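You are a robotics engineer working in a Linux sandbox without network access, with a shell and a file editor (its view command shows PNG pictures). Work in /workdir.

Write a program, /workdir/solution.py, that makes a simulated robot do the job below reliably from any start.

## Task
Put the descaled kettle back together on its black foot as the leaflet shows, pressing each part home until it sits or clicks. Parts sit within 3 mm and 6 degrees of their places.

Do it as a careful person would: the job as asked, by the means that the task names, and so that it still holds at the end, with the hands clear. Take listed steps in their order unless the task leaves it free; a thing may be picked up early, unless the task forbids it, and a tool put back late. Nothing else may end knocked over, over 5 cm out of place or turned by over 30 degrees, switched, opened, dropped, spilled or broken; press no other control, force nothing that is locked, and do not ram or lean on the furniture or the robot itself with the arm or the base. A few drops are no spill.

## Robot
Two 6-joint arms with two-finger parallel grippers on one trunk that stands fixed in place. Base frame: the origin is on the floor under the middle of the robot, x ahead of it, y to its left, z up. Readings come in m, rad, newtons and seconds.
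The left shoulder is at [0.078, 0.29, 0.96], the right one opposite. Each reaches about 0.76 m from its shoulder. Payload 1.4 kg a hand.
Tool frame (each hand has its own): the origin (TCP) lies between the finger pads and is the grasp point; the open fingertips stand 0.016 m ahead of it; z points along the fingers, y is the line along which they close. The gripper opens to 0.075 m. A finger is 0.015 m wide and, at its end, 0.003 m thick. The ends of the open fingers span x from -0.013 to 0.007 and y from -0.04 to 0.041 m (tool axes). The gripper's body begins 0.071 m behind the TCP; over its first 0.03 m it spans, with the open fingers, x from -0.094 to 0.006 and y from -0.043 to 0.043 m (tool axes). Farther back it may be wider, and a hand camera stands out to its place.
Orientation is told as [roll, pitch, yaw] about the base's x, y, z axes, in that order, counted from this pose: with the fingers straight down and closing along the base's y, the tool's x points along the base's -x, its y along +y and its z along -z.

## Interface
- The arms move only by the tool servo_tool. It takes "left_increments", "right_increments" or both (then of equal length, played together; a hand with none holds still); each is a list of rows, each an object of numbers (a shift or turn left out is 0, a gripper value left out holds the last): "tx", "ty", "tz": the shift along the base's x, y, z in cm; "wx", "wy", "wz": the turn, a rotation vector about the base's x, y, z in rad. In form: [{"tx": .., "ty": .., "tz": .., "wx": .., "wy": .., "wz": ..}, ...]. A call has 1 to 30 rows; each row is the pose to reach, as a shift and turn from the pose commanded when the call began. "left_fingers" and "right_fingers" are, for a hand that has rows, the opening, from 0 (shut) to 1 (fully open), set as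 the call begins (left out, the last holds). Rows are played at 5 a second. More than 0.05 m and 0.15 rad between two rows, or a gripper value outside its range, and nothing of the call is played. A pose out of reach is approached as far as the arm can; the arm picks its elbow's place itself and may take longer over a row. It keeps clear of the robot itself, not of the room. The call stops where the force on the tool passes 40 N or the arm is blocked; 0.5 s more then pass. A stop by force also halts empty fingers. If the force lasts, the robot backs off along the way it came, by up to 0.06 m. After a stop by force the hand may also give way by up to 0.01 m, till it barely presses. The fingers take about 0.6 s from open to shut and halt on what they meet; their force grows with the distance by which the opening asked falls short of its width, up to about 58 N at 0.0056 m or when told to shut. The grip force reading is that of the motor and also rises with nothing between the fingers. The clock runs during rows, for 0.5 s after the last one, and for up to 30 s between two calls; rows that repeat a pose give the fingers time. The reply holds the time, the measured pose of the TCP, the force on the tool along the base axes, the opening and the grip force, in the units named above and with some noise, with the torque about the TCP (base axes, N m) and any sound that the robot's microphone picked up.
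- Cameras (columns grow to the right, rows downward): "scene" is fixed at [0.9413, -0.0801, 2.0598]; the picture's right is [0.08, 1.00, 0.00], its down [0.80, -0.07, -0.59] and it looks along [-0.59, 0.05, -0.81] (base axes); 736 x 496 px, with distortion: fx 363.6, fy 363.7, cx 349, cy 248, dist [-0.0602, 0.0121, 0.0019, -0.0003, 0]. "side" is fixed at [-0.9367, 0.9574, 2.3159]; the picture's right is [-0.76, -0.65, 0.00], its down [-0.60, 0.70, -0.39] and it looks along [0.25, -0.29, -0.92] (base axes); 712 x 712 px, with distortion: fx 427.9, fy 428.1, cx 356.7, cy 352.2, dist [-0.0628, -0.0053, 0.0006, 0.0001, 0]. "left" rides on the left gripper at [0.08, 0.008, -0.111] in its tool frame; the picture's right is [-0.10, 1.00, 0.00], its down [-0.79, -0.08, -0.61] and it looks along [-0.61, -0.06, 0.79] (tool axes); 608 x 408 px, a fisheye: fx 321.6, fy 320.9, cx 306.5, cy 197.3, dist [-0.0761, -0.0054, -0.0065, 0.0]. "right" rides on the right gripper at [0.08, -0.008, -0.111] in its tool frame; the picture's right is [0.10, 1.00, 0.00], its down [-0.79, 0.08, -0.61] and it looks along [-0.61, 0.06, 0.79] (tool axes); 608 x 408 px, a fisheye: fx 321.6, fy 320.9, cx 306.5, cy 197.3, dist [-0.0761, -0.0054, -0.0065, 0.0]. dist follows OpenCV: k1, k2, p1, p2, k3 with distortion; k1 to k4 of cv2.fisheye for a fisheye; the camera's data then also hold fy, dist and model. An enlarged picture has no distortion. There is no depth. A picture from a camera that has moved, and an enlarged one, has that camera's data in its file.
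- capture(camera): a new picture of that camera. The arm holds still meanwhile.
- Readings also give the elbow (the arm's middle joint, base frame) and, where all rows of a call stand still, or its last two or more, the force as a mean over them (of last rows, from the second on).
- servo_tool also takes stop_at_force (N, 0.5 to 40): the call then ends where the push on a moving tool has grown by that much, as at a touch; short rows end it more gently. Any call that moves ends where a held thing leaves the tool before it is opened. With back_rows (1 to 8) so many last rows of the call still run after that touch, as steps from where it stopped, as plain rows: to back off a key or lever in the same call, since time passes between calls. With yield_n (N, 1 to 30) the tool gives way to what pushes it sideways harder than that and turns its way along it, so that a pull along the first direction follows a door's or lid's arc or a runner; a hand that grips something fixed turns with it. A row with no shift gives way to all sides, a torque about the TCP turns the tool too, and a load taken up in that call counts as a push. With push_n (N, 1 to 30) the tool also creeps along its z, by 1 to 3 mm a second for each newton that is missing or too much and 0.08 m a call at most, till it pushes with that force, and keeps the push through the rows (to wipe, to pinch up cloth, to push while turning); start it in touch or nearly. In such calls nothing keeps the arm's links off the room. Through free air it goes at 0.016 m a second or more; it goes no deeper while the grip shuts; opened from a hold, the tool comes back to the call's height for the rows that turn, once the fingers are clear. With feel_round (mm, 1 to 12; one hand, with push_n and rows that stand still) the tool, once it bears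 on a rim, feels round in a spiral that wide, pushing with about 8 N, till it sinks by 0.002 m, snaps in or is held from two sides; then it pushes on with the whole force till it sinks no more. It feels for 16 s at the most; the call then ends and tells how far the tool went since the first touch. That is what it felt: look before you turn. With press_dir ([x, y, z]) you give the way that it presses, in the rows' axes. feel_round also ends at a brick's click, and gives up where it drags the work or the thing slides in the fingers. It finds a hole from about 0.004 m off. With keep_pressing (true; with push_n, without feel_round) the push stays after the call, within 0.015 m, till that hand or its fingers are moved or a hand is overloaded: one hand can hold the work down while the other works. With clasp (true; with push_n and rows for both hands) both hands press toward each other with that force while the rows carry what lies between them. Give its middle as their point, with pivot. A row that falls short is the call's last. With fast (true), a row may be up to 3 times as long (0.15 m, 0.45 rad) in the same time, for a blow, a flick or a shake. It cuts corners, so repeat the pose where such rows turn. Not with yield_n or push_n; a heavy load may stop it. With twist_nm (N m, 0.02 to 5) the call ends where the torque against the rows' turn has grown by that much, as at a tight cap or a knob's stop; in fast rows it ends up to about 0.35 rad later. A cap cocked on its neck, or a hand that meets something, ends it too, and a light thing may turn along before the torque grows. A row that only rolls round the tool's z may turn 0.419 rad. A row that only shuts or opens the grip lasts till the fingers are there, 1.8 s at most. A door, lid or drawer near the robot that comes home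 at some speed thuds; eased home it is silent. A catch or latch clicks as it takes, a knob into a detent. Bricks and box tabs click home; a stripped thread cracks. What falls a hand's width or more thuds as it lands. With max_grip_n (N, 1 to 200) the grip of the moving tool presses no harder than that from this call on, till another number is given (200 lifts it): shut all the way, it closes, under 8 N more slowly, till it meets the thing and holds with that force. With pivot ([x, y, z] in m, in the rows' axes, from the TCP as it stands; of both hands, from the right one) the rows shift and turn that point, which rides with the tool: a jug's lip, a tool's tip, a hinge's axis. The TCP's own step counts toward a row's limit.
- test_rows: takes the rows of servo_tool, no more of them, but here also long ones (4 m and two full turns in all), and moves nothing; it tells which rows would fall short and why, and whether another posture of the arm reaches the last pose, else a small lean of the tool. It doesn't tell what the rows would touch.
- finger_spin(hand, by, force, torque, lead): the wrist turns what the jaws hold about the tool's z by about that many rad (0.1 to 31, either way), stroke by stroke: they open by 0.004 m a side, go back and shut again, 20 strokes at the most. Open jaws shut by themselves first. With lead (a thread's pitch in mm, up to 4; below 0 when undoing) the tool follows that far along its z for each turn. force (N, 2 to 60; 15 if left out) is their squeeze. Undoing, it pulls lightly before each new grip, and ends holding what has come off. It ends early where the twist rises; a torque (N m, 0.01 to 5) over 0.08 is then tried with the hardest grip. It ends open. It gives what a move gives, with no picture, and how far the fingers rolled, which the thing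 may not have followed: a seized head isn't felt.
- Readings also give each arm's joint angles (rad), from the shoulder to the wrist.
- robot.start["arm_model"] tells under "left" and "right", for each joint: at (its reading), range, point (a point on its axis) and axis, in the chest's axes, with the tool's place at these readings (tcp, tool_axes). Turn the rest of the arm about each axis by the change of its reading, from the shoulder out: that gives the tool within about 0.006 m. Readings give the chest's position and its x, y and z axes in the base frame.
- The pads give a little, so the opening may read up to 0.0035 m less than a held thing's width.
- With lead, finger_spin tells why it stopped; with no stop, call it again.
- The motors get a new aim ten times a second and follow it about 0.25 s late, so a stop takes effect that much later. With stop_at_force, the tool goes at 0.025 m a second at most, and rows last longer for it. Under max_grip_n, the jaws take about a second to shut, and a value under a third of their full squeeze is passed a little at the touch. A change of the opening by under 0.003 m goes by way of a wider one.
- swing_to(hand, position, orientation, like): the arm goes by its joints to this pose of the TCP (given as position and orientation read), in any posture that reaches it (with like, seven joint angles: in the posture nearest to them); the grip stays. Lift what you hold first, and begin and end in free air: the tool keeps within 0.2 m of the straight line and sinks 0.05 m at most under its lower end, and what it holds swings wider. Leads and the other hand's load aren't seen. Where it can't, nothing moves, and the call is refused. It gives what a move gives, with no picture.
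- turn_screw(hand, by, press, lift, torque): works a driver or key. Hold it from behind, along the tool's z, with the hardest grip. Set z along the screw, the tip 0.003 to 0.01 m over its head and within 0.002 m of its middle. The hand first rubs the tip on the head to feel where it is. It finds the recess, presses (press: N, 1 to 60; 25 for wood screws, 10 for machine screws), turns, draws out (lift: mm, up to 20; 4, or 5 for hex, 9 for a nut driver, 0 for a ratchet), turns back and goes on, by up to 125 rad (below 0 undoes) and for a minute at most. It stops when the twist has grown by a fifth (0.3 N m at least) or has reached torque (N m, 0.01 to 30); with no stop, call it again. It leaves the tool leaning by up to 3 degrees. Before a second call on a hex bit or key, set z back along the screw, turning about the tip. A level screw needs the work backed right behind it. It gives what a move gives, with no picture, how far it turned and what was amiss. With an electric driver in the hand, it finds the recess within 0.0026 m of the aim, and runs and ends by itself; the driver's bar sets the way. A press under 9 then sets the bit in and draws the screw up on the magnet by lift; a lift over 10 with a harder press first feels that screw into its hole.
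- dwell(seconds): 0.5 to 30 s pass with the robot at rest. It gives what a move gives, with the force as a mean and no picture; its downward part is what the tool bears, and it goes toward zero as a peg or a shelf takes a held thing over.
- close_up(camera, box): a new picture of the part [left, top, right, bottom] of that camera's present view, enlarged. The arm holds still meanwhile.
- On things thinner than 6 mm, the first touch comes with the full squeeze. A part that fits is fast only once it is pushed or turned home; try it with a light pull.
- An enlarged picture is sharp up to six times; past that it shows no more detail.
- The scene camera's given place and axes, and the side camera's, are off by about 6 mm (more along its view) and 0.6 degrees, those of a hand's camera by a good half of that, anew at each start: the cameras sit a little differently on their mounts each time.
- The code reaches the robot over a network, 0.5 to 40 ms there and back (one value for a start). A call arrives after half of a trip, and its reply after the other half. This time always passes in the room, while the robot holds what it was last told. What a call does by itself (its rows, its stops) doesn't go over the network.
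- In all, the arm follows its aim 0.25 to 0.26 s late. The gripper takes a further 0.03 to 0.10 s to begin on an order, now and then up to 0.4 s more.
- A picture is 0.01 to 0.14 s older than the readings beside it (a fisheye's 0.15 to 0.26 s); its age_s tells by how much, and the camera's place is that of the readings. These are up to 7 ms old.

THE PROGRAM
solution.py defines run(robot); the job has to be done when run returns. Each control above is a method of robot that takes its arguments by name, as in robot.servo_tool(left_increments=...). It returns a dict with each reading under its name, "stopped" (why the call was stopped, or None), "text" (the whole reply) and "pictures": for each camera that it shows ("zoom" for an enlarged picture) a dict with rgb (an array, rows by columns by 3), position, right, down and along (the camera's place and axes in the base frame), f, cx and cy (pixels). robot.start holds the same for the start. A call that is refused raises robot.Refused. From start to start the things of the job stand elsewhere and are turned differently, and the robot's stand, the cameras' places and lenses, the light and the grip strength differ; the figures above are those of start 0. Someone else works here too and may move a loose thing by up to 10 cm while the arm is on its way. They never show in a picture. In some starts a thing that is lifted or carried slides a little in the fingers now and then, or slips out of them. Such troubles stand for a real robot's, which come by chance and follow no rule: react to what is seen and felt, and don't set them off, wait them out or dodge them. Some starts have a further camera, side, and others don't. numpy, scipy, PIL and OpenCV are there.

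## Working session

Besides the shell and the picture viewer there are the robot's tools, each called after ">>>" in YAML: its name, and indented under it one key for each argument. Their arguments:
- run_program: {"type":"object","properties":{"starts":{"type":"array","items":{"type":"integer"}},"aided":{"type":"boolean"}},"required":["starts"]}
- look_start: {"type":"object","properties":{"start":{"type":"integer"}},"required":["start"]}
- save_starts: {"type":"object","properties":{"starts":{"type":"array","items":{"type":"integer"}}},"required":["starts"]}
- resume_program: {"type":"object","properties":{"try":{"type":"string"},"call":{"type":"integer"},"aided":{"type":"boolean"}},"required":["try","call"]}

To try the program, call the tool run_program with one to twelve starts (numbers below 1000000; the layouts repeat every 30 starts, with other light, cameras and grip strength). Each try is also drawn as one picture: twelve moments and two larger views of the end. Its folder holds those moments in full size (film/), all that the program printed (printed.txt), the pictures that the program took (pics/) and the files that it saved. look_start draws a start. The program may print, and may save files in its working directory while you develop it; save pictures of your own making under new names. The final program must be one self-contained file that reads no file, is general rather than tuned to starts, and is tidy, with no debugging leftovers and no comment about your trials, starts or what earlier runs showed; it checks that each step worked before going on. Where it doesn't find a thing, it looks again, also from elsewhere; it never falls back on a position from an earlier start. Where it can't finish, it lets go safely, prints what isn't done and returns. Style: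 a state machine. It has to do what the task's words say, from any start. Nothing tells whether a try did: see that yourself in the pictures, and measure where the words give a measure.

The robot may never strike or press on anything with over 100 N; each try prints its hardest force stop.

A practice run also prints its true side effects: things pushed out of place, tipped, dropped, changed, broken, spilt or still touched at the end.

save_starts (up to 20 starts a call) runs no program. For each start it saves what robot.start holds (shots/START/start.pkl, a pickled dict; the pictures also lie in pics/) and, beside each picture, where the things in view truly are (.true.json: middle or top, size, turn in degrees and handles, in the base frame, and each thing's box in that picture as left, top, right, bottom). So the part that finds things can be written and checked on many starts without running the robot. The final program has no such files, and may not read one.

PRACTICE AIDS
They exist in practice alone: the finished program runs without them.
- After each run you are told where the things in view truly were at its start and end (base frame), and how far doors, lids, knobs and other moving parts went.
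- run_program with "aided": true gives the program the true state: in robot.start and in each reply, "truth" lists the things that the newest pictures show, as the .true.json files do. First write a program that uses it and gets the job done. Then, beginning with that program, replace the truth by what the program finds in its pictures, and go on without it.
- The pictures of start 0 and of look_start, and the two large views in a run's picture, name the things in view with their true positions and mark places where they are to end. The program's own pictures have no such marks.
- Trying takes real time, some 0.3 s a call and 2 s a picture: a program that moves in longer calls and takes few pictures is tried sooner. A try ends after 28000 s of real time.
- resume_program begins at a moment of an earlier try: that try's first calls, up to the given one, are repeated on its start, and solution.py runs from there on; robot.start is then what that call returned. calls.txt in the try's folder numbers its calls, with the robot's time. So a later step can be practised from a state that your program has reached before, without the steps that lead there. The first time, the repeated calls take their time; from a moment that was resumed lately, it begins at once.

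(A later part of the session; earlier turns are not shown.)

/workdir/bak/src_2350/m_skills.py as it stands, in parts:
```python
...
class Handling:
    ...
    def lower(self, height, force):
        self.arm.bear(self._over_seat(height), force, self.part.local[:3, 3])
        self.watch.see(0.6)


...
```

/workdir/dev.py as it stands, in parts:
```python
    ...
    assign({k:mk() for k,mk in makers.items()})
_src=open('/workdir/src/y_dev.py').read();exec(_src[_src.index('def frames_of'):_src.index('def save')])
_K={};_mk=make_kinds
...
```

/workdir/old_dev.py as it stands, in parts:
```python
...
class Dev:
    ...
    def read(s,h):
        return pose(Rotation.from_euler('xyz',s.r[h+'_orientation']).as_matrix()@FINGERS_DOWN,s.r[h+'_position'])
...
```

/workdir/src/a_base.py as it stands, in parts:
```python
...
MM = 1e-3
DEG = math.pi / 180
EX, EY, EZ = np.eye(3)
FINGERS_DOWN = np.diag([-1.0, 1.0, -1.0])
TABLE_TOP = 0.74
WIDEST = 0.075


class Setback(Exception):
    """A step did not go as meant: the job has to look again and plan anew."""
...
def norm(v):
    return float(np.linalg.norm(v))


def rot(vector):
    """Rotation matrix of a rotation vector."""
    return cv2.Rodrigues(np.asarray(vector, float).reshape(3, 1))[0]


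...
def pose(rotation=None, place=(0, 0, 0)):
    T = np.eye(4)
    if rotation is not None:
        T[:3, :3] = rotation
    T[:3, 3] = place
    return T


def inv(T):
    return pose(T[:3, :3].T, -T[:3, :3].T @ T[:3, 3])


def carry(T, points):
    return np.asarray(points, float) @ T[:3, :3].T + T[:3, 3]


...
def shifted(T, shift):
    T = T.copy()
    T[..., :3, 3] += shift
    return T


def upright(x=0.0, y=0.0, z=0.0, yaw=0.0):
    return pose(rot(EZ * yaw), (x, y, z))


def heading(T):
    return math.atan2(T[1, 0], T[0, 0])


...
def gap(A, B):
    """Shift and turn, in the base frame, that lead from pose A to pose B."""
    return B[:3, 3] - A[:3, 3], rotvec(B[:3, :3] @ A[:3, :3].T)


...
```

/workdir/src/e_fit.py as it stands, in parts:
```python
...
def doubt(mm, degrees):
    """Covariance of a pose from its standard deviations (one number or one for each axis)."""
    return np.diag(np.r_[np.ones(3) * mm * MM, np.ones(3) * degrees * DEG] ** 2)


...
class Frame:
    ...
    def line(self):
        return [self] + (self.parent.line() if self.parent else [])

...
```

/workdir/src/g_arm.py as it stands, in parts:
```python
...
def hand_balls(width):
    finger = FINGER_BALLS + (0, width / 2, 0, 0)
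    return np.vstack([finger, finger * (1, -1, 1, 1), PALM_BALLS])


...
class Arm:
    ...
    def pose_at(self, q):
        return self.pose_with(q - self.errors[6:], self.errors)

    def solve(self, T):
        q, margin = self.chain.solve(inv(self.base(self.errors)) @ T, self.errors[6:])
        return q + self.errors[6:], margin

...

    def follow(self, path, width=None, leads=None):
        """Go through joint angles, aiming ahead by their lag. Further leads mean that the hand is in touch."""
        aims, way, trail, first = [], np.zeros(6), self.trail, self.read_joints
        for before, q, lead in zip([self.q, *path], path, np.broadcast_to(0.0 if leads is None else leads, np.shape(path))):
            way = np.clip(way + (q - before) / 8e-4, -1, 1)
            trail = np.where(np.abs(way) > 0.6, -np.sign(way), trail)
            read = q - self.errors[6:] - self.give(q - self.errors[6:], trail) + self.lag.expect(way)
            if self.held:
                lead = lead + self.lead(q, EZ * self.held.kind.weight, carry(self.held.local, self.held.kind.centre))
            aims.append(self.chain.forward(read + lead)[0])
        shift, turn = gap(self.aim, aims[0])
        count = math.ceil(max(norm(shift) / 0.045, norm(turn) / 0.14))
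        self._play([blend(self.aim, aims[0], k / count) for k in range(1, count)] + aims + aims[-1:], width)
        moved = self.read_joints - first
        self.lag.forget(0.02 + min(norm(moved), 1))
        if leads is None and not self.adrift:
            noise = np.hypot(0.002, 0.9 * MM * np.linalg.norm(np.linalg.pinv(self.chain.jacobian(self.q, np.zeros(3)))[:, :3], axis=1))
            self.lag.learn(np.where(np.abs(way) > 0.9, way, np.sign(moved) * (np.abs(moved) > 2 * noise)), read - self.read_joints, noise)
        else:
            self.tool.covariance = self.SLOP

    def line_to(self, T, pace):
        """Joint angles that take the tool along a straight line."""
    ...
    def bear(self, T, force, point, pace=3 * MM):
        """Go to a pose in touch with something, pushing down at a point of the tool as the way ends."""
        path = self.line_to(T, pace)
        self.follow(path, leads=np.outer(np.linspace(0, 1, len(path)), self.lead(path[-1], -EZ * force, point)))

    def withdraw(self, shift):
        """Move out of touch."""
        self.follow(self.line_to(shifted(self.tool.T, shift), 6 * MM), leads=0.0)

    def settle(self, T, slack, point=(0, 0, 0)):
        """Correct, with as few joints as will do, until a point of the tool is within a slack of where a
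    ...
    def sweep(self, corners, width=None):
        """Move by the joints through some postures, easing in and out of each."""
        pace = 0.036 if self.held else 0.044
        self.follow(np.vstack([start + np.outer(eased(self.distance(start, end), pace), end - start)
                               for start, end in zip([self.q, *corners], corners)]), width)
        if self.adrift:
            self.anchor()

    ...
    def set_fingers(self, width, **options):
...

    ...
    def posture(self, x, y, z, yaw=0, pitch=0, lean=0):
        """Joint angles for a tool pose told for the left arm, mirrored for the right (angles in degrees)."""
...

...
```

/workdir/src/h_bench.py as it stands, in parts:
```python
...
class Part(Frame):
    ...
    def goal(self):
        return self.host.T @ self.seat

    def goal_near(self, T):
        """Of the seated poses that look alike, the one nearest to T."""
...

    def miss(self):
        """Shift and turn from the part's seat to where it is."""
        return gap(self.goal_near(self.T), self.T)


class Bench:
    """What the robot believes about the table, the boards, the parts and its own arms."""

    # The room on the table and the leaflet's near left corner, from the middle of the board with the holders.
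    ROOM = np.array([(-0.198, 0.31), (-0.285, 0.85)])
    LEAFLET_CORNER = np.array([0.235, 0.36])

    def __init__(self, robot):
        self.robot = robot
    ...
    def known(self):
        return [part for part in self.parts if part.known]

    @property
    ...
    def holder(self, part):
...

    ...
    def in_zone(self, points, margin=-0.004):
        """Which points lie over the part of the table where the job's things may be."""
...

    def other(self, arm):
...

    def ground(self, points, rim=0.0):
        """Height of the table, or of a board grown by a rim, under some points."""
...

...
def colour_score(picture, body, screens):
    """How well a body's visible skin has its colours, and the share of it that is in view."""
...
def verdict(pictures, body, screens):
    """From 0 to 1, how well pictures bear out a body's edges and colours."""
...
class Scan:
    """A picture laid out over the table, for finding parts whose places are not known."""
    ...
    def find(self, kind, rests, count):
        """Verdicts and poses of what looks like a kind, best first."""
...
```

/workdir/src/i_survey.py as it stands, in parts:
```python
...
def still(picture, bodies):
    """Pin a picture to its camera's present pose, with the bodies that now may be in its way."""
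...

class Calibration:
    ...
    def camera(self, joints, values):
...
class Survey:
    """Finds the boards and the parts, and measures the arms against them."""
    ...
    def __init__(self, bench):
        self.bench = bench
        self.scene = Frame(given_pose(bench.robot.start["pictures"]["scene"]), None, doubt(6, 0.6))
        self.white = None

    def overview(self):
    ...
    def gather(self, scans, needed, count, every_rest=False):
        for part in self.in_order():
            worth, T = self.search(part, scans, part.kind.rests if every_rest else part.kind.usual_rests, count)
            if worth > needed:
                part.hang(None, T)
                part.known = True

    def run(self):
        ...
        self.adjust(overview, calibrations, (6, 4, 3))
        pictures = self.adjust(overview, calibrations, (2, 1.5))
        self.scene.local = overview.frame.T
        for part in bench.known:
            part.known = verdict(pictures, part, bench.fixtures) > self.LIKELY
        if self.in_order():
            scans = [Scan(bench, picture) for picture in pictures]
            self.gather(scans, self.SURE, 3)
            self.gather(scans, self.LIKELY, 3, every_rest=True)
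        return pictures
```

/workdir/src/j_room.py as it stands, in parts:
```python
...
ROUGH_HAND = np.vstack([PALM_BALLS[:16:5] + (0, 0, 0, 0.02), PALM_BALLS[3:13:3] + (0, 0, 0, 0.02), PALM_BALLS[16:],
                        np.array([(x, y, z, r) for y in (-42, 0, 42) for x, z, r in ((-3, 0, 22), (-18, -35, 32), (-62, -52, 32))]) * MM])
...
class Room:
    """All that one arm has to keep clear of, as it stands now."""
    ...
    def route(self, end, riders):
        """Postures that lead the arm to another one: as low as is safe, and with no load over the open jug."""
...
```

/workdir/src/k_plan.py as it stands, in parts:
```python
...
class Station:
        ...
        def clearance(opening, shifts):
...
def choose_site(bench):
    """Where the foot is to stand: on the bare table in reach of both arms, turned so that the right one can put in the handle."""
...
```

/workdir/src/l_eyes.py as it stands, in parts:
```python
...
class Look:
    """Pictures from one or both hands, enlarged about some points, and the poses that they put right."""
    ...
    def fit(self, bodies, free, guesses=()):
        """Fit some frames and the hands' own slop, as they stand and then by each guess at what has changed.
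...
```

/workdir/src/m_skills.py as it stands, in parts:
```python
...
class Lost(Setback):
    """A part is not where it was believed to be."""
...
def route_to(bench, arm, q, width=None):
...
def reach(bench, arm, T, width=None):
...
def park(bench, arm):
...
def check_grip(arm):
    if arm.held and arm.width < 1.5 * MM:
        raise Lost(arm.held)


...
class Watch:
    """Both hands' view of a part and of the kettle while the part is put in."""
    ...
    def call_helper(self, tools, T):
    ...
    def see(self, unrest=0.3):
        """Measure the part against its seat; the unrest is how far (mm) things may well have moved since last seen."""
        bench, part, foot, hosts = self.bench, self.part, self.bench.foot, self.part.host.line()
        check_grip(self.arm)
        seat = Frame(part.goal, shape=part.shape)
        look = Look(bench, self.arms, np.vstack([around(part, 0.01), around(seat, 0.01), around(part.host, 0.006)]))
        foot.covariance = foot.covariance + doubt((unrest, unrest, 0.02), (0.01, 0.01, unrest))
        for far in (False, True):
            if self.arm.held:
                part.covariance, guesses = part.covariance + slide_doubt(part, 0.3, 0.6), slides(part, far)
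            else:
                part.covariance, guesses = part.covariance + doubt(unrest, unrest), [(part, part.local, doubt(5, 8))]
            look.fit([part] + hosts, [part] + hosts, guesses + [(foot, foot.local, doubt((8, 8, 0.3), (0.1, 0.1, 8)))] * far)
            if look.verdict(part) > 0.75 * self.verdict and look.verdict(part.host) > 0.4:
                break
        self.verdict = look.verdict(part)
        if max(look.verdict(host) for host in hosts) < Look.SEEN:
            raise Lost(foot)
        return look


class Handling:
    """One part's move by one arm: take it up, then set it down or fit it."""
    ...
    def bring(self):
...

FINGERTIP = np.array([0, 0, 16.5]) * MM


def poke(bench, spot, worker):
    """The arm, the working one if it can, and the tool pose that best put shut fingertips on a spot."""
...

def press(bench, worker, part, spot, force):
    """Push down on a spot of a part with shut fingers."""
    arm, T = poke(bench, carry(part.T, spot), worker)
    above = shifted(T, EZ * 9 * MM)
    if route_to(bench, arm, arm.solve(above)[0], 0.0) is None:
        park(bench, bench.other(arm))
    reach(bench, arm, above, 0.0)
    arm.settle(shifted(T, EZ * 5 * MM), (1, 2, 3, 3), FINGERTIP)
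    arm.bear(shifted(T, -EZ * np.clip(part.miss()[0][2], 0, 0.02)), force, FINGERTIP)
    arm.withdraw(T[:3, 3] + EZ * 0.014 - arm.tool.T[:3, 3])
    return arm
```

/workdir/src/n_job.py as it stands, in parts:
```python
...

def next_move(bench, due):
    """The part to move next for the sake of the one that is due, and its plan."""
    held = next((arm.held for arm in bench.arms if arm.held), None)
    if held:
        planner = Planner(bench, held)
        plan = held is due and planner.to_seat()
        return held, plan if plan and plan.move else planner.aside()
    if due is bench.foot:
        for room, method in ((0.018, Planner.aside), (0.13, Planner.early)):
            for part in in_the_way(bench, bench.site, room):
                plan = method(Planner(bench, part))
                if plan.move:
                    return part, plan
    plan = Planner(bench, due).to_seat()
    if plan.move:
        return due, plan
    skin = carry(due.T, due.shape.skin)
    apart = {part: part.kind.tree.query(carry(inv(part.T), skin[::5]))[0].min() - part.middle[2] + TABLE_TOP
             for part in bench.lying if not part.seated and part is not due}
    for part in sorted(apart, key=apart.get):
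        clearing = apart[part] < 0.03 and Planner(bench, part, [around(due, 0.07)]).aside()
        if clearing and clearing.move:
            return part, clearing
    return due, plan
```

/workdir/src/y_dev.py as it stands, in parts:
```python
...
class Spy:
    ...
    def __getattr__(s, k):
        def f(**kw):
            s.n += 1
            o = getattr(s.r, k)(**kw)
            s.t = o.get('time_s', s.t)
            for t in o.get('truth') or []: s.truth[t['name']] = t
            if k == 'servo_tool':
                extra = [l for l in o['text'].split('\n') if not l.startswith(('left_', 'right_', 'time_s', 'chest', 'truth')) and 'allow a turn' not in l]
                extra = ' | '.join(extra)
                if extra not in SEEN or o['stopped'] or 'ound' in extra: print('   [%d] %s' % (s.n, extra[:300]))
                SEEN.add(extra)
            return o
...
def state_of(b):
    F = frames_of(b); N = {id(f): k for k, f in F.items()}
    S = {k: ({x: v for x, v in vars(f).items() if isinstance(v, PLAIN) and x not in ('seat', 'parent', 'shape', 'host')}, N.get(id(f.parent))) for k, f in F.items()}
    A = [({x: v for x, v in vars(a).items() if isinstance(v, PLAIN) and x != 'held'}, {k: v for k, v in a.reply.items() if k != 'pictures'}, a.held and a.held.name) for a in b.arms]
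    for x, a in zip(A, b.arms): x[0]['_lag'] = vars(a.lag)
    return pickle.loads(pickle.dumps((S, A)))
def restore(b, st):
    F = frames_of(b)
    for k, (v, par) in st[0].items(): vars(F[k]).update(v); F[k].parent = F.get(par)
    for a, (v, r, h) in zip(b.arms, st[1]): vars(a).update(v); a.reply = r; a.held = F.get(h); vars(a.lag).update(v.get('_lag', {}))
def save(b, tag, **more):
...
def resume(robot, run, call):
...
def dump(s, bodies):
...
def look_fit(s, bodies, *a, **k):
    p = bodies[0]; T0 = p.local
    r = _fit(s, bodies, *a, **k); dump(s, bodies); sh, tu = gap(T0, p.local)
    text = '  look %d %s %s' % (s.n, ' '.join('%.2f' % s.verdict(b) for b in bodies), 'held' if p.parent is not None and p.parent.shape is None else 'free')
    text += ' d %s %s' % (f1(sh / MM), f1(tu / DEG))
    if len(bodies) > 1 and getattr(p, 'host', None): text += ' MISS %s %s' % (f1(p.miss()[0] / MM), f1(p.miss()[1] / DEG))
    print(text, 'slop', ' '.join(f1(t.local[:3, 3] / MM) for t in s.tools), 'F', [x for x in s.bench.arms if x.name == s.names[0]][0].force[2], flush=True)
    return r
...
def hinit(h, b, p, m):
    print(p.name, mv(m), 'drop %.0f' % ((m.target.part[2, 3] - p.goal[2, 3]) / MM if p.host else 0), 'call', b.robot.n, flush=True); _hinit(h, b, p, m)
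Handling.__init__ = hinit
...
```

View /workdir/runs/018_start0/film.png

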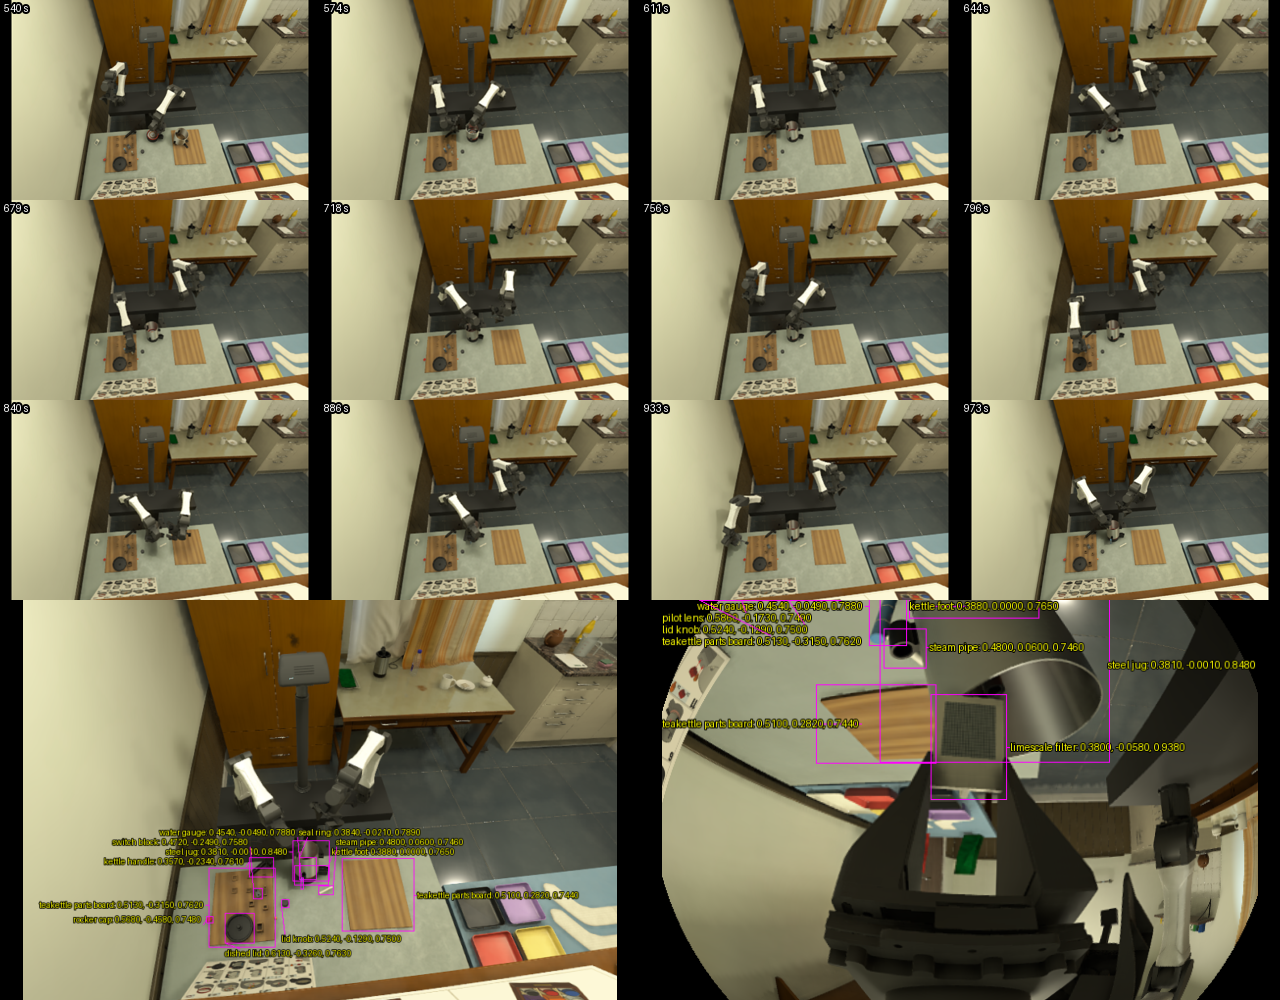

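```bash
cd /workdir && ls runs/018_start0 runs/017_start0 | grep -v look_ | head -40; head -c 600 runs/018_start0/calls.txt; echo; sed -n '510,516p' runs/018_start0/calls.txt | cut -c1-200; tail -3 runs/017_start0/calls.txt | cut -c1-200; grep -n "reach" runs/01[1-7]_start0/printed.txt | cut -c1-330
```

```text
runs/017_start0:
calls.txt
film
film.png
pics
printed.txt
solution.py
start.pkl
state_392.pkl
state_455.pkl
state_512.pkl

runs/018_start0:
calls.txt
film
film.png
pics
printed.txt
solution.py
start.pkl
state_533.pkl
state_544.pkl
1 4.2 s servo_tool
2 7.3 s servo_tool
3 7.4 s close_up
4 7.4 s close_up
5 7.4 s close_up
6 7.5 s close_up
7 7.5 s close_up
8 7.6 s close_up
9 7.6 s close_up
10 7.6 s close_up
11 7.7 s close_up
12 7.7 s close_up
13 7.8 s close_up
14 17.3 s servo_tool
15 17.3 s capture
16 20.5 s servo_tool
17 20.5 s capture
18 23.9 s servo_tool
19 23.9 s capture
20 26.2 s servo_tool
21 26.3 s capture
22 32.8 s servo_tool
23 35.4 s servo_tool
24 35.4 s capture
25 38.5 s servo_tool
26 38.6 s capture
27 42.5 s servo_tool
28 42.6 s capture
29 43.7 s servo_tool
30 43.8 s close_up
31 45.1 s servo_tool
32 45.2 s close_
510 878.3 s close_up
511 885.7 s servo_tool
512 887.3 s servo_tool
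513 894.6 s servo_tool
514 895.3 s swing_to
515 903.7 s servo_tool
516 903.7 s capture
510 875.7 s close_up
511 883.1 s servo_tool
512 884.6 s servo_tool
runs/015_start0/printed.txt:38:    raise Setback(f"the {self.name} arm cannot reach that far")
runs/015_start0/printed.txt:39:<run_path>.Setback: the right arm cannot reach that far
runs/016_start0/printed.txt:39:   [261] right hand out of reach, approached as far as the arm can: row 26 (row 26: the arm would meet the robot's body; short by 0.01 m and 0.0 rad)
```

```bash
cd /workdir && sed -n 75,281p src/e_fit.py | grep -v '^\s*$' | sed -n 1,200p
```

```text
        """Pixels to the metre at a point."""
        return self.lens.focal[0] / norm(point - self.eye)
    def faces(self, body):
        """Whether any of a body may lie in the picture."""
        middle = carry(inv(self.frame.T), body.middle)
        return (norm(middle) < body.shape.radius
                or math.acos(unit(middle) @ self.axis) < self.spread + math.asin(body.shape.radius / norm(middle)))
    def sample(self, pixels, level=0):
        image = self.levels[level]
        grid = np.clip(pixels.reshape(len(pixels), -1, 2) / 2 ** level, 0, np.array(image.shape[1::-1]) - 1).astype(np.float32)
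        left, top, width, height = cv2.boundingRect(grid.reshape(-1, 2))
        values = cv2.remap(image[top:top + height + 1, left:left + width + 1].astype(np.float32), grid - np.float32([left, top]),
                           None, cv2.INTER_LINEAR, borderMode=cv2.BORDER_REPLICATE)
        return values.reshape(pixels.shape[:-1] + (3,))
    def open_to(self, points, screens):
        """Which points lie in the picture with none of the screening bodies in front of them."""
        free = self.holds(self.pixels(points))
        for body in self.blinds + screens:
            if not free.any():
                break
            back = inv(body.T)
            eye, own = carry(back, self.eye), carry(back, points[free])
            towards = body.shape.middle - eye
            if norm(towards) ** 2 - np.maximum(unit(own - eye) @ towards, 0).max() ** 2 < body.shape.radius ** 2:
                free[free] = ~body.shape.hides(eye, own, slack=0.8 * MM)
        return free
class Match:
    """The picture's edges that lie near a body's visible edges."""
    CHOICES = 3
    def __init__(self, picture, body, screens, reach, spacing=5):
        self.picture, self.body = picture, body
        shape, T = body.shape, body.T
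        self.scale = picture.scale(body.middle)
        self.reach = max(3.0, reach * self.scale)
        level = int(np.clip(math.ceil(math.log2(self.reach / 9)), 0, 4))
        stride = 2 ** level
        spacing = max(spacing * math.sqrt(stride) / self.scale, shape.radius / 40)
        index, points, outward, outline = shape.edges_from(carry(inv(T), picture.eye), spacing)
        points, outward = carry(T, points), outward @ T[:3, :3].T
        keep = picture.open_to(points, [s for s in screens if s is not body])
        border = keep & (outline | (shape.kind[index] == Shape.MARK))
        if border.any():
            pixels = picture.pixels(points)
            crowded = math.hypot(max(1.2 * self.reach, 4), spacing * self.scale / 2)
            keep &= border | (cKDTree(pixels[border]).query(pixels)[0] > crowded)
        self.index, points, outward, self.outline = index[keep], points[keep], outward[keep], outline[keep]
        self.count = len(self.index)
        if not self.count:
            return
        self.origin = picture.pixels(points)
        along = (picture.pixels(points + shape.tangent[self.index] @ T[:3, :3].T * 1e-5) - self.origin) / 1e-5
        self.share = np.minimum(np.linalg.norm(along, axis=1) * np.maximum(shape.length[self.index], spacing), 12)
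        along = unit(along)
        self.normal = along[:, ::-1] * [1, -1]
        self.normal *= np.sign(((picture.pixels(points + outward * 1e-5) - self.origin) * self.normal).sum(1, keepdims=True))
        half = math.ceil(self.reach / stride) + 3
        steps = np.arange(-half, half + 1) * stride
        grid = (self.origin[:, None, None] + steps[:, None, None] * self.normal[:, None, None]
                + np.array([-1.5, 0, 1.5])[:, None] * stride * along[:, None, None])
        self._choose(picture.sample(grid, level).mean(2), steps, stride)
    def _choose(self, profile, steps, stride):
        shape = self.body.shape
        change = profile[:, 2:] - profile[:, :-2]
        change = np.sqrt((change ** 2).mean(2) + 2 * change.var(2))
        before, peak, after = change[:, 1:-3], change[:, 2:-2], change[:, 3:-1]
        floor = 2.0 + 0.06 * profile[:, 3:-3].mean(2)
        quality = np.where((peak >= before) & (peak > after), peak ** 2 / (peak ** 2 + floor ** 2), 0)
        like = likeness(profile / self.picture.white, shape.paint[self.index, None])
        inner, outer = np.maximum(like[:, :-6], like[:, 1:-5]), like[:, 6:]
        border = (self.outline | (shape.kind[self.index] == Shape.MARK))[:, None]
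        quality *= np.where(border, (0.1 + 0.9 * inner) * (1 - 0.4 * outer), 0.1 + 0.5 * np.minimum(inner, np.maximum(outer, like[:, 5:-1])))
        brighter = (profile[:, 5:-1] - profile[:, 1:-5]).sum(2) > 0
        quality *= np.where((shape.paint[self.index, None] == PAINT_NAMES.index("hole")) & ~brighter, 0.2, 1)
        strength = quality * np.sqrt(peak / (peak + 6 * floor))
        best = np.argsort(-strength, axis=1)[:, :self.CHOICES]
        exact = steps[3:-3] + stride * 0.5 * (before - after) / np.minimum(before - 2 * peak + after, -1e-6)
        self.found, self.quality, self.strength = (np.take_along_axis(a, best, 1) for a in (exact, quality, strength))
    @property
    def grain(self):
        """How closely, in pixels, model and picture can be expected to agree."""
        return math.hypot(0.5, 0.15 * MM * self.scale)
    def misses(self):
        T = self.body.T
        points = carry(T, self.body.shape.contour(carry(inv(T), self.picture.eye), self.index)[0])
        probes = points[:, None] + np.vstack([np.zeros(3), np.eye(3) * 1e-6])
        across = ((self.picture.pixels(probes) - self.origin[:, None]) * self.normal[:, None]).sum(2)
        return points, (across[:, 1:] - across[:, :1]) / 1e-6, across[:, :1] - self.found
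    def pulls(self, slack):
        """Points, gradients, residuals and weights, with the choices weighed at a share of the reach."""
        points, gradient, misses = self.misses()
        width = max(1.3 * self.grain, slack * self.reach)
        belief = self.strength * np.exp(-0.5 * np.minimum((misses / width) ** 2, 60))
        total = belief.sum(1)
        weight = total / (total + 0.25) * self.share / 25 / max(self.grain, 0.3 * width) ** 2
        return points, gradient, (belief * misses).sum(1) / (total + 1e-30), weight
    def support(self):
        """Length of the visible edges, in pixels, and how much of it the picture bears out."""
        if not self.count:
            return 0.0, 0.0
        agree = (self.quality * np.exp(-0.5 * np.minimum((self.misses()[2] / (1.6 * self.grain)) ** 2, 60))).max(1)
        border = self.outline | (self.body.shape.kind[self.index] == Shape.MARK)
        weight = self.share * np.where(border, 1, 0.4)
        return float(weight.sum()), float(weight @ np.minimum(agree / np.where(border, 0.7, 0.45), 1))
def levers(frame, points, gradient):
    """How the residuals change with a small shift and turn of a frame that carries the points."""
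    T = frame.T
    return np.hstack([gradient @ T[:3, :3], np.cross(points - T[:3, 3], gradient) @ T[:3, :3]])
def fit(pictures, bodies, screens, free, reaches, priors=None, spacing=5, covariance=None, means=0.0):
    """Move the free frames until the bodies' edges agree with the pictures.
    The reaches (mm) tell, round by round, how far from each edge to look. Returns the last
    round's matches and the covariance of the free frames.
    """
    priors = priors or [frame.local for frame in free]
    slots = {id(frame): np.arange(6 * i, 6 * i + 6) for i, frame in enumerate(free)}
    certainty = np.linalg.inv(linalg.block_diag(*[frame.covariance for frame in free]) if covariance is None else covariance)
    matches, information = [], certainty
    for reach in reaches:
        matches = [Match(picture, body, screens, reach * MM, spacing) for picture in pictures for body in bodies
                   if picture.faces(body)]
        matches = [match for match in matches if match.count]
        for slack in (0.6, 0.4, 0.25, 0.15):
            information = certainty.copy()
            pull = certainty @ (np.concatenate([offset(prior, frame.local) for prior, frame in zip(priors, free)]) - means)
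            for match in matches:
                points, gradient, residual, weight = match.pulls(slack)
                seen, seeing = match.body.line(), match.picture.frame.line()
                movers = [(1 if frame in seen else -1, frame) for frame in free if (frame in seen) != (frame in seeing)]
                if movers:
                    J = np.hstack([sign * levers(frame, points, gradient) for sign, frame in movers])
                    rows = np.concatenate([slots[id(frame)] for _, frame in movers])
                    information[np.ix_(rows, rows)] += (J.T * weight) @ J
                    pull[rows] += J.T @ (weight * residual)
            step = -np.linalg.solve(information, pull)
            for frame in free:
                frame.local = nudged(frame.local, step[slots[id(frame)]])
    return matches, np.linalg.inv(information)
def score(matches, body=None):
    """The share of a body's visible edges that the pictures bear out."""
    sums = np.sum([(1e-9, 0)] + [m.support() for m in matches if body is None or m.body is body], axis=0)
    return sums[1] / sums[0]
class EdgeMap:
    """How strongly a picture shows edges of each direction, for sliding outlines across it."""
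    BINS = 8
    def __init__(self, picture, level):
        self.picture, self.stride = picture, 2 ** level
        image = picture.levels[level].astype(np.float32)
        grey = image.mean(2, keepdims=True)
        image = grey + 1.7 * (image - grey)
        dx, dy = (cv2.Sobel(image, cv2.CV_32F, *order) / 4 for order in ((1, 0), (0, 1)))
        xx, yy, xy = (dx * dx).mean(2), (dy * dy).mean(2), (dx * dy).mean(2)
        strength = (xx + yy) / (xx + yy + (3 + 0.1 * grey[..., 0]) ** 2)
        angle = np.arctan2(2 * xy, xx - yy)
        self.maps = np.stack([cv2.GaussianBlur(strength * (np.maximum(np.cos(angle - 2 * math.pi * b / self.BINS), 0) ** 2 - 0.15),
                                               (0, 0), 0.7) for b in range(self.BINS)]).astype(np.float32)
        self.maps[:, [0, -1]] = self.maps[:, :, [0, -1]] = 0
    def slide(self, points, tangents, weights, reach):
        """The shift in pixels, within the reach, at which edge points agree best, and how well."""
        pixels = self.picture.pixels(points)
        along = self.picture.pixels(points + tangents * 1e-5) - pixels
        weights = weights * np.linalg.norm(along, axis=1)
        bins = np.round(np.arctan2(along[:, 0], -along[:, 1]) / math.pi * self.BINS).astype(int) % self.BINS
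        steps = np.arange(-math.ceil(reach / self.stride), math.ceil(reach / self.stride) + 1)
        _, height, width = self.maps.shape
        columns, rows = (np.clip(np.round(pixels[:, k, None] / self.stride).astype(int) + steps, 0, size - 1)
                         for k, size in enumerate((width, height)))
        cells = ((bins[:, None] * height + rows) * width)[:, :, None] + columns[:, None]
        total = np.tensordot((weights / (weights.sum() + 1e-15)).astype(np.float32), self.maps.ravel().take(cells), 1)
        row, column = np.unravel_index(total.argmax(), total.shape)
        return np.array([steps[column], steps[row]]) * self.stride, float(total[row, column])
def outline_of(picture, bodies, screens, spacing):
    """Visible edge points of some bodies, about so many pixels apart, with tangents and weights."""
    rows = []
    for body in bodies:
        T, shape = body.T, body.shape
        index, points, _, outline = shape.edges_from(carry(inv(T), picture.eye), spacing / picture.scale(body.middle))
        points = carry(T, points)
        weights = np.where(outline | (shape.kind[index] == Shape.MARK), 1, 0.3)
        row = np.column_stack([points, shape.tangent[index] @ T[:3, :3].T, weights])
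        rows.append(row if screens is None else row[picture.open_to(points, [s for s in screens if s is not body])])
    rows = np.vstack(rows)
    return rows[:, :3], rows[:, 3:6], rows[:, 6]
```

```bash
cd /workdir && python3 - <<'E'
def R(a,b):
    global s
    assert a in s,a
    s=s.replace(a,b)
s=open('src/h_bench.py').read()
R('''        return gap(self.goal_near(self.T), self.T)
''','''        return gap(self.goal_near(self.T), self.T)

    def within(self, height, aside, degrees):
        """Whether the part is that near to its seat."""
        shift, turn = self.miss()
        return shift[2] < height and norm(shift[:2]) < aside and norm(turn) < degrees * DEG

    @property
    def entered(self):
        return self.host is not None and self.within(self.kind.entry - MM, 4 * MM, 9)
''')
R('''        return [part for part in self.parts if part.known]
''','''        return [part for part in self.parts if part.known and (self.foot.known or self.foot not in part.line())]
''')
open('src/h_bench.py','w').write(s)

s=open('src/i_survey.py').read()
R('''                part.hang(None, T)
                part.known = True
''','''                part.hang(None, T)
                part.known = True
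''')
R('''            self.gather(scans, self.LIKELY, 3, every_rest=True)
        return pictures
''','''            self.gather(scans, self.LIKELY, 3, every_rest=True)
''')
R('''        self.white = None
''','')
open('src/i_survey.py','w').write(s)

s=open('src/m_skills.py').read()
R('''                part.covariance, guesses = part.covariance + doubt(unrest, unrest), [(part, part.local, doubt(5, 8))]
''','''                part.covariance = part.covariance + doubt(unrest, unrest)
                guesses = [(part, part.local, doubt(5, 8)), (part, inv(part.host.T) @ part.goal_near(part.T), doubt((1, 1, 3), 2))]
''')
a=s.index('def press(')
s=s[:a]+'''def hover(bench, arm, T):
    """Bring the shut fingers over a place where they are to press."""
    above = shifted(T, EZ * HOVER)
    for _ in range(4):
        if Room(bench, arm).clearance(arm.q, hand_balls(0.0)) < 2 * MM:
            arm.withdraw(EZ * 0.012)
    if route_to(bench, arm, arm.solve(above)[0], 0.0) is None:
        park(bench, bench.other(arm))
    reach(bench, arm, above, 0.0)


def press(bench, worker, part, spot, force):
    """Push down on a spot of a part."""
    arm, T = poke(bench, carry(part.T, spot), worker)
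    if arm.distance(arm.q, arm.solve(shifted(T, EZ * HOVER))[0]) > 8 * MM:
        hover(bench, arm, T)
    arm.settle(shifted(T, EZ * 5 * MM), (1, 2, 3, 3), FINGERTIP)
    arm.bear(shifted(T, -EZ * np.clip(part.miss()[0][2], 0, 0.02)), force, FINGERTIP)
    arm.withdraw(EZ * (T[2, 3] + HOVER - arm.tool.T[2, 3]))


def unload(bench, arm):
    """Lower what a hand holds, however it holds it, onto the freest spot in reach, and let go."""
    part, arm.held.known = arm.held, False
    spots = np.array(list(itertools.product(np.arange(0.3, 0.5, 0.02), arm.side * np.arange(0.1, 0.5, 0.02), [0.0])))
    spots = spots[bench.in_zone(spots, part.shape.radius + 0.02)]
    room = Room(bench, arm)
    spot = spots[cKDTree(room.coarse.data[:, :2]).query(spots[:, :2])[0].argmax()]
    spot[2] = bench.ground(spot) + FINGERTIP[2] + 3 * MM
    hang = 2 * part.shape.radius
    corners = room.route(arm.solve(pose(FINGERS_DOWN, spot + EZ * (hang + 0.02)))[0], np.vstack([hand_balls(arm.width), (0, 0, 0, hang)]))
    if corners is None:
        raise Setback(f"there is no free way to put down the {part.name}")
    arm.sweep(corners)
    arm.touch_down(pose(FINGERS_DOWN, spot))
    part.hang(None, upright(*spot))
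    arm.held = None
    arm.set_fingers(arm.width + 0.02)
    arm.withdraw(EZ * 0.04)
'''
R('''FINGERTIP = np.array([0, 0, 16.5]) * MM
''','''FINGERTIP = np.array([0, 0, 16.5]) * MM
HOVER = 0.022
''')
open('src/m_skills.py','w').write(s)

s=open('src/g_arm.py').read()
R('def follow(self, path, width=None, leads=None):','def follow(self, path, width=None, leads=None):')
R('''    def withdraw(self''','''    def touch_down(self, T):
        """Sink toward a pose in short steps, until the hand stays behind."""
        height = self.tool.T[2, 3] - T[2, 3]
        for rest in np.linspace(height, 0, 2 + int(height / 0.006))[1:]:
            self.follow(self.line_to(shifted(T, EZ * rest), 0.01)[-1:], leads=0.0)
            if self.tool.T[2, 3] - T[2, 3] > rest + 4 * MM:
                break

    def withdraw(self''')
open('src/g_arm.py','w').write(s)

s=open('src/n_job.py').read()
nm=s[s.index('def next_move'):]
open('src/k_plan.py','a').write('\n\n'+nm)
E
cat > src/n_seek.py <<'E'


# ------------------------------------------------------ looking for lost parts

class Search:
    """Looks for parts that are not where they were: close by, then over the whole table, then from many sides."""

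    def __init__(self, survey):
        self.survey, self.bench = survey, survey.bench

    def _scan_from(self, arm, postures):
        """A scan from the first of some postures that the arm can get to."""
        bench = self.bench
        room = Room(bench, arm)
        for q in postures:
            corners = room.clearance(q, ROUGH_HAND, 0.03) > 0.02 and route_to(bench, arm, q, WIDEST)
            if corners:
                arm.sweep(corners)
                arm.set_fingers(WIDEST)
                look = Look(bench, [arm])
                look.fit(bench.fixtures, [])
                return [Scan(bench, still(look.pictures[0], arm.hand))]
        return []

    def glance(self, place):
        """Scans of a place from two sides, by the hand that is nearer to it."""
        bench, scans = self.bench, []
        place = np.r_[place[:2], TABLE_TOP]
        arm = min(bench.arms, key=lambda arm: norm(place - arm.chain.points[0]) + 0.3 * norm(place - arm.tool.T[:3, 3]))
        park(bench, bench.other(arm))
        poses = []
        for distance, elevation, azimuth in itertools.product((0.27, 0.33, 0.39), (65, 50, 78), np.arange(0, 360, 20) * DEG):
            eye = place - rot(EZ * azimuth) @ rot(EY * elevation * DEG) @ EX * distance
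            poses.append(pose(rot(EZ * azimuth) @ rot(EY * (elevation - 62) * DEG) @ FINGERS_DOWN, eye) @ pose(None, -arm.camera.local[:3, 3]))
        joints, margins = arm.solve(np.array(poses))
        high_enough = np.array(poses)[:, 2, 3] > TABLE_TOP + self.tallest_lost + 0.04
        joints = joints[(margins > 0.1) & high_enough]
        for roll in (-0.8, 0.8):
            scans += self._scan_from(arm, sorted(joints, key=lambda q: abs(q[5] - roll) + 10 * arm.pose_at(q)[2, 3]))
        return scans

    @property
    def tallest_lost(self):
        lost = [part for part in self.bench.parts if part not in self.bench.known]
        return max([part.shape.skin[:, 2].max() + (part.T[2, 3] - TABLE_TOP) * part.seated for part in lost], default=0.0)

    def overview(self):
        """A scan from the fixed camera, which also shows what else has been moved."""
        bench = self.bench
        for arm in bench.arms:
            park(bench, arm)
        picture = self.survey.overview()
        for part in [part for part in bench.known if not part.parent]:
            if colour_score(picture, part, bench.fixtures)[1] > 0.7 and verdict([picture], part, bench.fixtures) < 0.1:
                part.known = False
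        return [Scan(bench, picture)]

    def tours(self):
        scans = []
        for arm in self.bench.arms:
            for x, y, z, *angles in Survey.TOUR:
                lowest = max(z, TABLE_TOP + self.tallest_lost + 0.05)
                scans += self._scan_from(arm, [arm.posture(x, y, lowest + more, *angles) for more in (0, 0.04, 0.08)])
            park(self.bench, arm)
        return scans

    def _find_kettle(self, scans):
        """Look for the foot with all that sits on it."""
        bench, foot, pictures = self.bench, self.bench.foot, [scan.picture for scan in scans]
        group = [part for part in bench.parts if foot in part.line()]
        mark = max(group, key=lambda part: part.shape.radius)
        raised, best = inv(foot.T) @ mark.T, (Survey.LIKELY, foot.local, False)
        for _, T in [found for scan in scans for found in scan.find(mark.kind, [shifted(mark.kind.rests[0], EZ * raised[2, 3])], 4)]:
            T = T @ inv(raised)
            foot.local, foot.covariance = upright(*T[:2, 3], bench.ground(T[:3, 3]), heading(T)), doubt((8, 8, 1), (1, 1, 8))
            fit(pictures, group, bench.fixtures + group, [foot], (8, 5, 3, 2, 1))
            best = max(best, (verdict(pictures, mark, bench.fixtures + group), foot.local, True), key=lambda result: result[0])
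        _, foot.local, foot.known = best

    def _gather(self, scans, needed):
        if scans and not self.bench.foot.known and self.bench.foot.seated:
            self._find_kettle(scans)
        if scans and (self.bench.foot.known or not self.bench.foot.seated):
            self.survey.gather(scans, needed, 4, every_rest=True)

    def run(self, part, place):
        """Look for a part, beginning where it was last thought to be, if anywhere."""
        scans = [] if place is None else self.glance(place)
        self._gather(scans, Survey.SURE)
        if not part.known:
            scans += self.overview()
            self._gather(scans[-1:], Survey.LIKELY)
        if not part.known:
            scans = self.tours() + scans
            self._gather(scans, Survey.LIKELY)
        if not part.known:
            raise Setback(f"the {part.name} is nowhere to be seen")
E
rm src/n_job.py; cat > src/o_job.py <<'E'


# --------------------------------------------------------------------- job

class State(Enum):
    SURVEY = auto()
    CHOOSE = auto()
    TAKE = auto()
    SET_DOWN = auto()
    PUT_IN = auto()
    PRESS = auto()
    RECOVER = auto()
    SEEK = auto()
    INSPECT = auto()
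    FINISH = auto()
    END = auto()


class Job:
    """The state machine. Each state is the method of its name, and returns the next one."""

    # How many setbacks, and how many moves in all, one step of the leaflet may take.
    MOST_SETBACKS, MOST_MOVES = 14, 36
    FORCES = (10, 16, 24)

    def __init__(self, robot):
        self.robot, self.bench = robot, Bench(robot)
        self.surveyor = Survey(self.bench)
        self.setbacks, self.moves = Counter(), Counter()
        self.handling = self.watch = self.trouble = self.last_place = None
        self.final = self.surveyed = self.inspected = False

    @property
    def due(self):
        return next((part for part in self.bench.parts if not part.seated), None)

    def run(self, state=State.SURVEY):
        while state is not State.END:
            try:
                state = getattr(self, state.name.lower())()
            except (Setback, self.robot.Refused) as trouble:
                print(f"Setback: {trouble}.")
                self.trouble = trouble
                self.setbacks[self.due] += 1
                state = State.RECOVER if self.setbacks[self.due] < self.MOST_SETBACKS else State.FINISH

    def survey(self):
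        self.surveyor.run()
        self.surveyed = True
        return State.CHOOSE

    def choose(self):
        bench, due = self.bench, self.due
        if due is None:
            return State.FINISH if self.inspected else State.INSPECT
        self.moves[due] += 1
        if self.moves[due] > self.MOST_MOVES:
            return State.FINISH
        if not (due.known and bench.foot.known):
            return State.SEEK
        if bench.site is None:
            bench.site = choose_site(bench)
        if due.entered and not bench.holder(due):
            self.watch = None
            return State.PRESS
        part, plan = next_move(bench, due)
        if not plan.move:
            raise Lost(part) if bench.holder(part) else Setback(f"no grasp serves for the {part.name}")
        self.handling, self.final = Handling(bench, part, plan.move), plan.final
        return State.TAKE

    def take(self):
        if not self.handling.arm.held:
            self.handling.take()
        return State.PUT_IN if self.final and self.due.host else State.SET_DOWN

    def set_down(self):
        self.handling.set_down()
        if self.final:
            shift, turn = gap(self.bench.site, self.bench.foot.T)
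            self.bench.foot.seated = norm(shift) < 0.01 and norm(turn) < 4 * DEG
        return State.CHOOSE

    def put_in(self):
        self.handling.bring()
        self.handling.put_in()
        self.watch = self.handling.watch
        return State.PRESS

    def _see_entered(self, part):
        self.watch.see(1)
        if self.watch.verdict < Look.SEEN:
            raise Lost(part)
        if not part.entered:
            raise Setback(f"the {part.name} is not in its seat")

    def press(self):
        bench, part = self.bench, self.due
        if not self.watch:
            part.hang(part.host)
            arm, T = poke(bench, carry(part.T, part.kind.spots[0]), bench.arms[1])
            hover(bench, arm, T)
            self.watch = Watch(bench, arm, part)
            self.watch.call_helper([arm.tool.T, T], part.T)
        self._see_entered(part)
        for force in self.FORCES:
            spots = sorted(part.kind.spots, key=lambda spot: -carry(part.T, spot)[2])
            for spot in spots[::max(len(spots) - 1, 1)]:
                press(bench, self.watch.arm, part, spot, force)
            self._see_entered(part)
            if part.within(1.0 * MM, 2 * MM, 3):
                break
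        if not part.within(2.2 * MM, 2.5 * MM, 5):
            raise Setback(f"the {part.name} does not go home")
        part.seated = True
        return State.CHOOSE

    def recover(self):
        bench = self.bench
        if not self.surveyed:
            return State.SURVEY
        lost = self.trouble.part if isinstance(self.trouble, Lost) else None
        for arm in bench.arms:
            if arm.held and arm.width < EMPTY:
                lost, arm.held = arm.held, None
            elif arm.held and lost in (arm.held, bench.foot):
                park(bench, bench.other(arm))
                unload(bench, arm)
        if lost:
            lost.hang(None)
            lost.known, self.last_place = False, lost.middle
            Search(self.surveyor).run(lost, lost.middle)
        return State.CHOOSE

    def seek(self):
        Search(self.surveyor).run(self.due if self.bench.foot.known else self.bench.foot, None)
        return State.CHOOSE

    def inspect(self):
        self.inspected = True
        return State.CHOOSE

    def finish(self):
        bench = self.bench
        for arm in sorted(bench.arms * 2, key=lambda arm: bool(arm.held)):
            try:
                if arm.held:
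                    unload(bench, arm)
                park(bench, arm)
            except (Setback, self.robot.Refused) as trouble:
                print(f"Setback: {trouble}.")
        left = [part.name for part in bench.parts if not part.seated]
        print(f"Not done: {', '.join(left)}." if left else "The kettle is together.")
        return State.END
E
python3 - <<'E'
s=open('/workdir/src/m_skills.py').read()
s=s.replace('arm.width < 1.5 * MM','arm.width < EMPTY')
open('/workdir/src/m_skills.py','w').write(s)
s=open('/workdir/src/a_base.py').read()
s=s.replace('WIDEST = 0.075\n','WIDEST, EMPTY = 0.075, 0.0015\n')
open('/workdir/src/a_base.py','w').write(s)
s=open('/workdir/src/y_dev.py').read()
s=s.replace("    return pickle.loads(pickle.dumps((S, A)))","    return pickle.loads(pickle.dumps((S, A, dict(site=b.site, spurned={p.name: p.spurned for p in b.parts}))))")
s=s.replace("    for a, (v, r, h) in zip(b.arms, st[1])","    if len(st) > 2:\n        b.site = st[2]['site']\n        for p in b.parts: p.spurned = st[2]['spurned'][p.name]\n    for a, (v, r, h) in zip(b.arms, st[1])")
s=s.replace("or 'ound' in extra","or 'heard' in extra or 'reach' in extra")
s=s.replace("'drop %.0f' % ((m.target.part[2, 3] - p.goal[2, 3]) / MM if p.host else 0)","'from', p.T[:3, 3], 'to', m.target.part[:3, 3], 'rise %.0f' % (m.target.rise / MM)")
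s=s.replace("if len(bodies) > 1 and getattr(p, 'host', None):","if len(bodies) > 1 and getattr(p, 'host', None) is bodies[1] and s.bench.rack not in bodies:")
s+='''
def _wrap_state(name):
    f = getattr(Job, name)
    def g(j):
        if name in ('choose', 'put_in', 'press', 'recover', 'inspect'): save(j.bench, name.upper() + ' ' + (j.due.name if j.due else ''), scene=j.surveyor.scene.local)
        try: return f(j)
        except Setback as e:
            print('!!', j.bench.robot.n, e, '<', ' '.join(x.name for x in traceback.extract_tb(e.__traceback__)[1:]), flush=True); raise
    setattr(Job, name, g)
for _s in State:
    if _s is not State.END: _wrap_state(_s.name.lower())
_search = Survey.search
def search(sv, part, scans, *a):
    r = _search(sv, part, scans, *a)
    if sv.bench.site is not None or r[0] < .52: print('  search', part.name, len(scans), '%.2f' % r[0], r[1] is not None and (r[1][:3, 3], r[1][2, :3]), 'call', sv.bench.robot.n)
    return r
Survey.search = search
def job_from(robot, run, call):
    b, more = resume(robot, run, call); j = Job.__new__(Job); B = Bench.__new__; Bench_ = globals()['Bench']
    globals()['Bench'] = lambda r: b; j.__init__(b.robot); globals()['Bench'] = Bench_
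    j.surveyor.scene.local = more['scene']; j.surveyed = True
    return j
def quiet(f):
    out = sys.stdout; sys.stdout = open('log.txt', 'w', buffering=1)
    try: f()
    finally:
        sys.stdout = out; L = open('log.txt').read().split('\\n')
        print('\\n'.join([l[:150] for l in L if l.startswith('!!')][:14] + L[-2:]))
'''
open('/workdir/src/y_dev.py','w').write(s)
E
cat > /tmp/full.py <<'E'
def run(robot):
    pickle.dump(robot.start, open('start.pkl', 'wb'))
    quiet(lambda: Job(Spy(robot)).run())
E
cp /tmp/full.py full.py; sh mk.sh full.py
```

```text
(no output)
```

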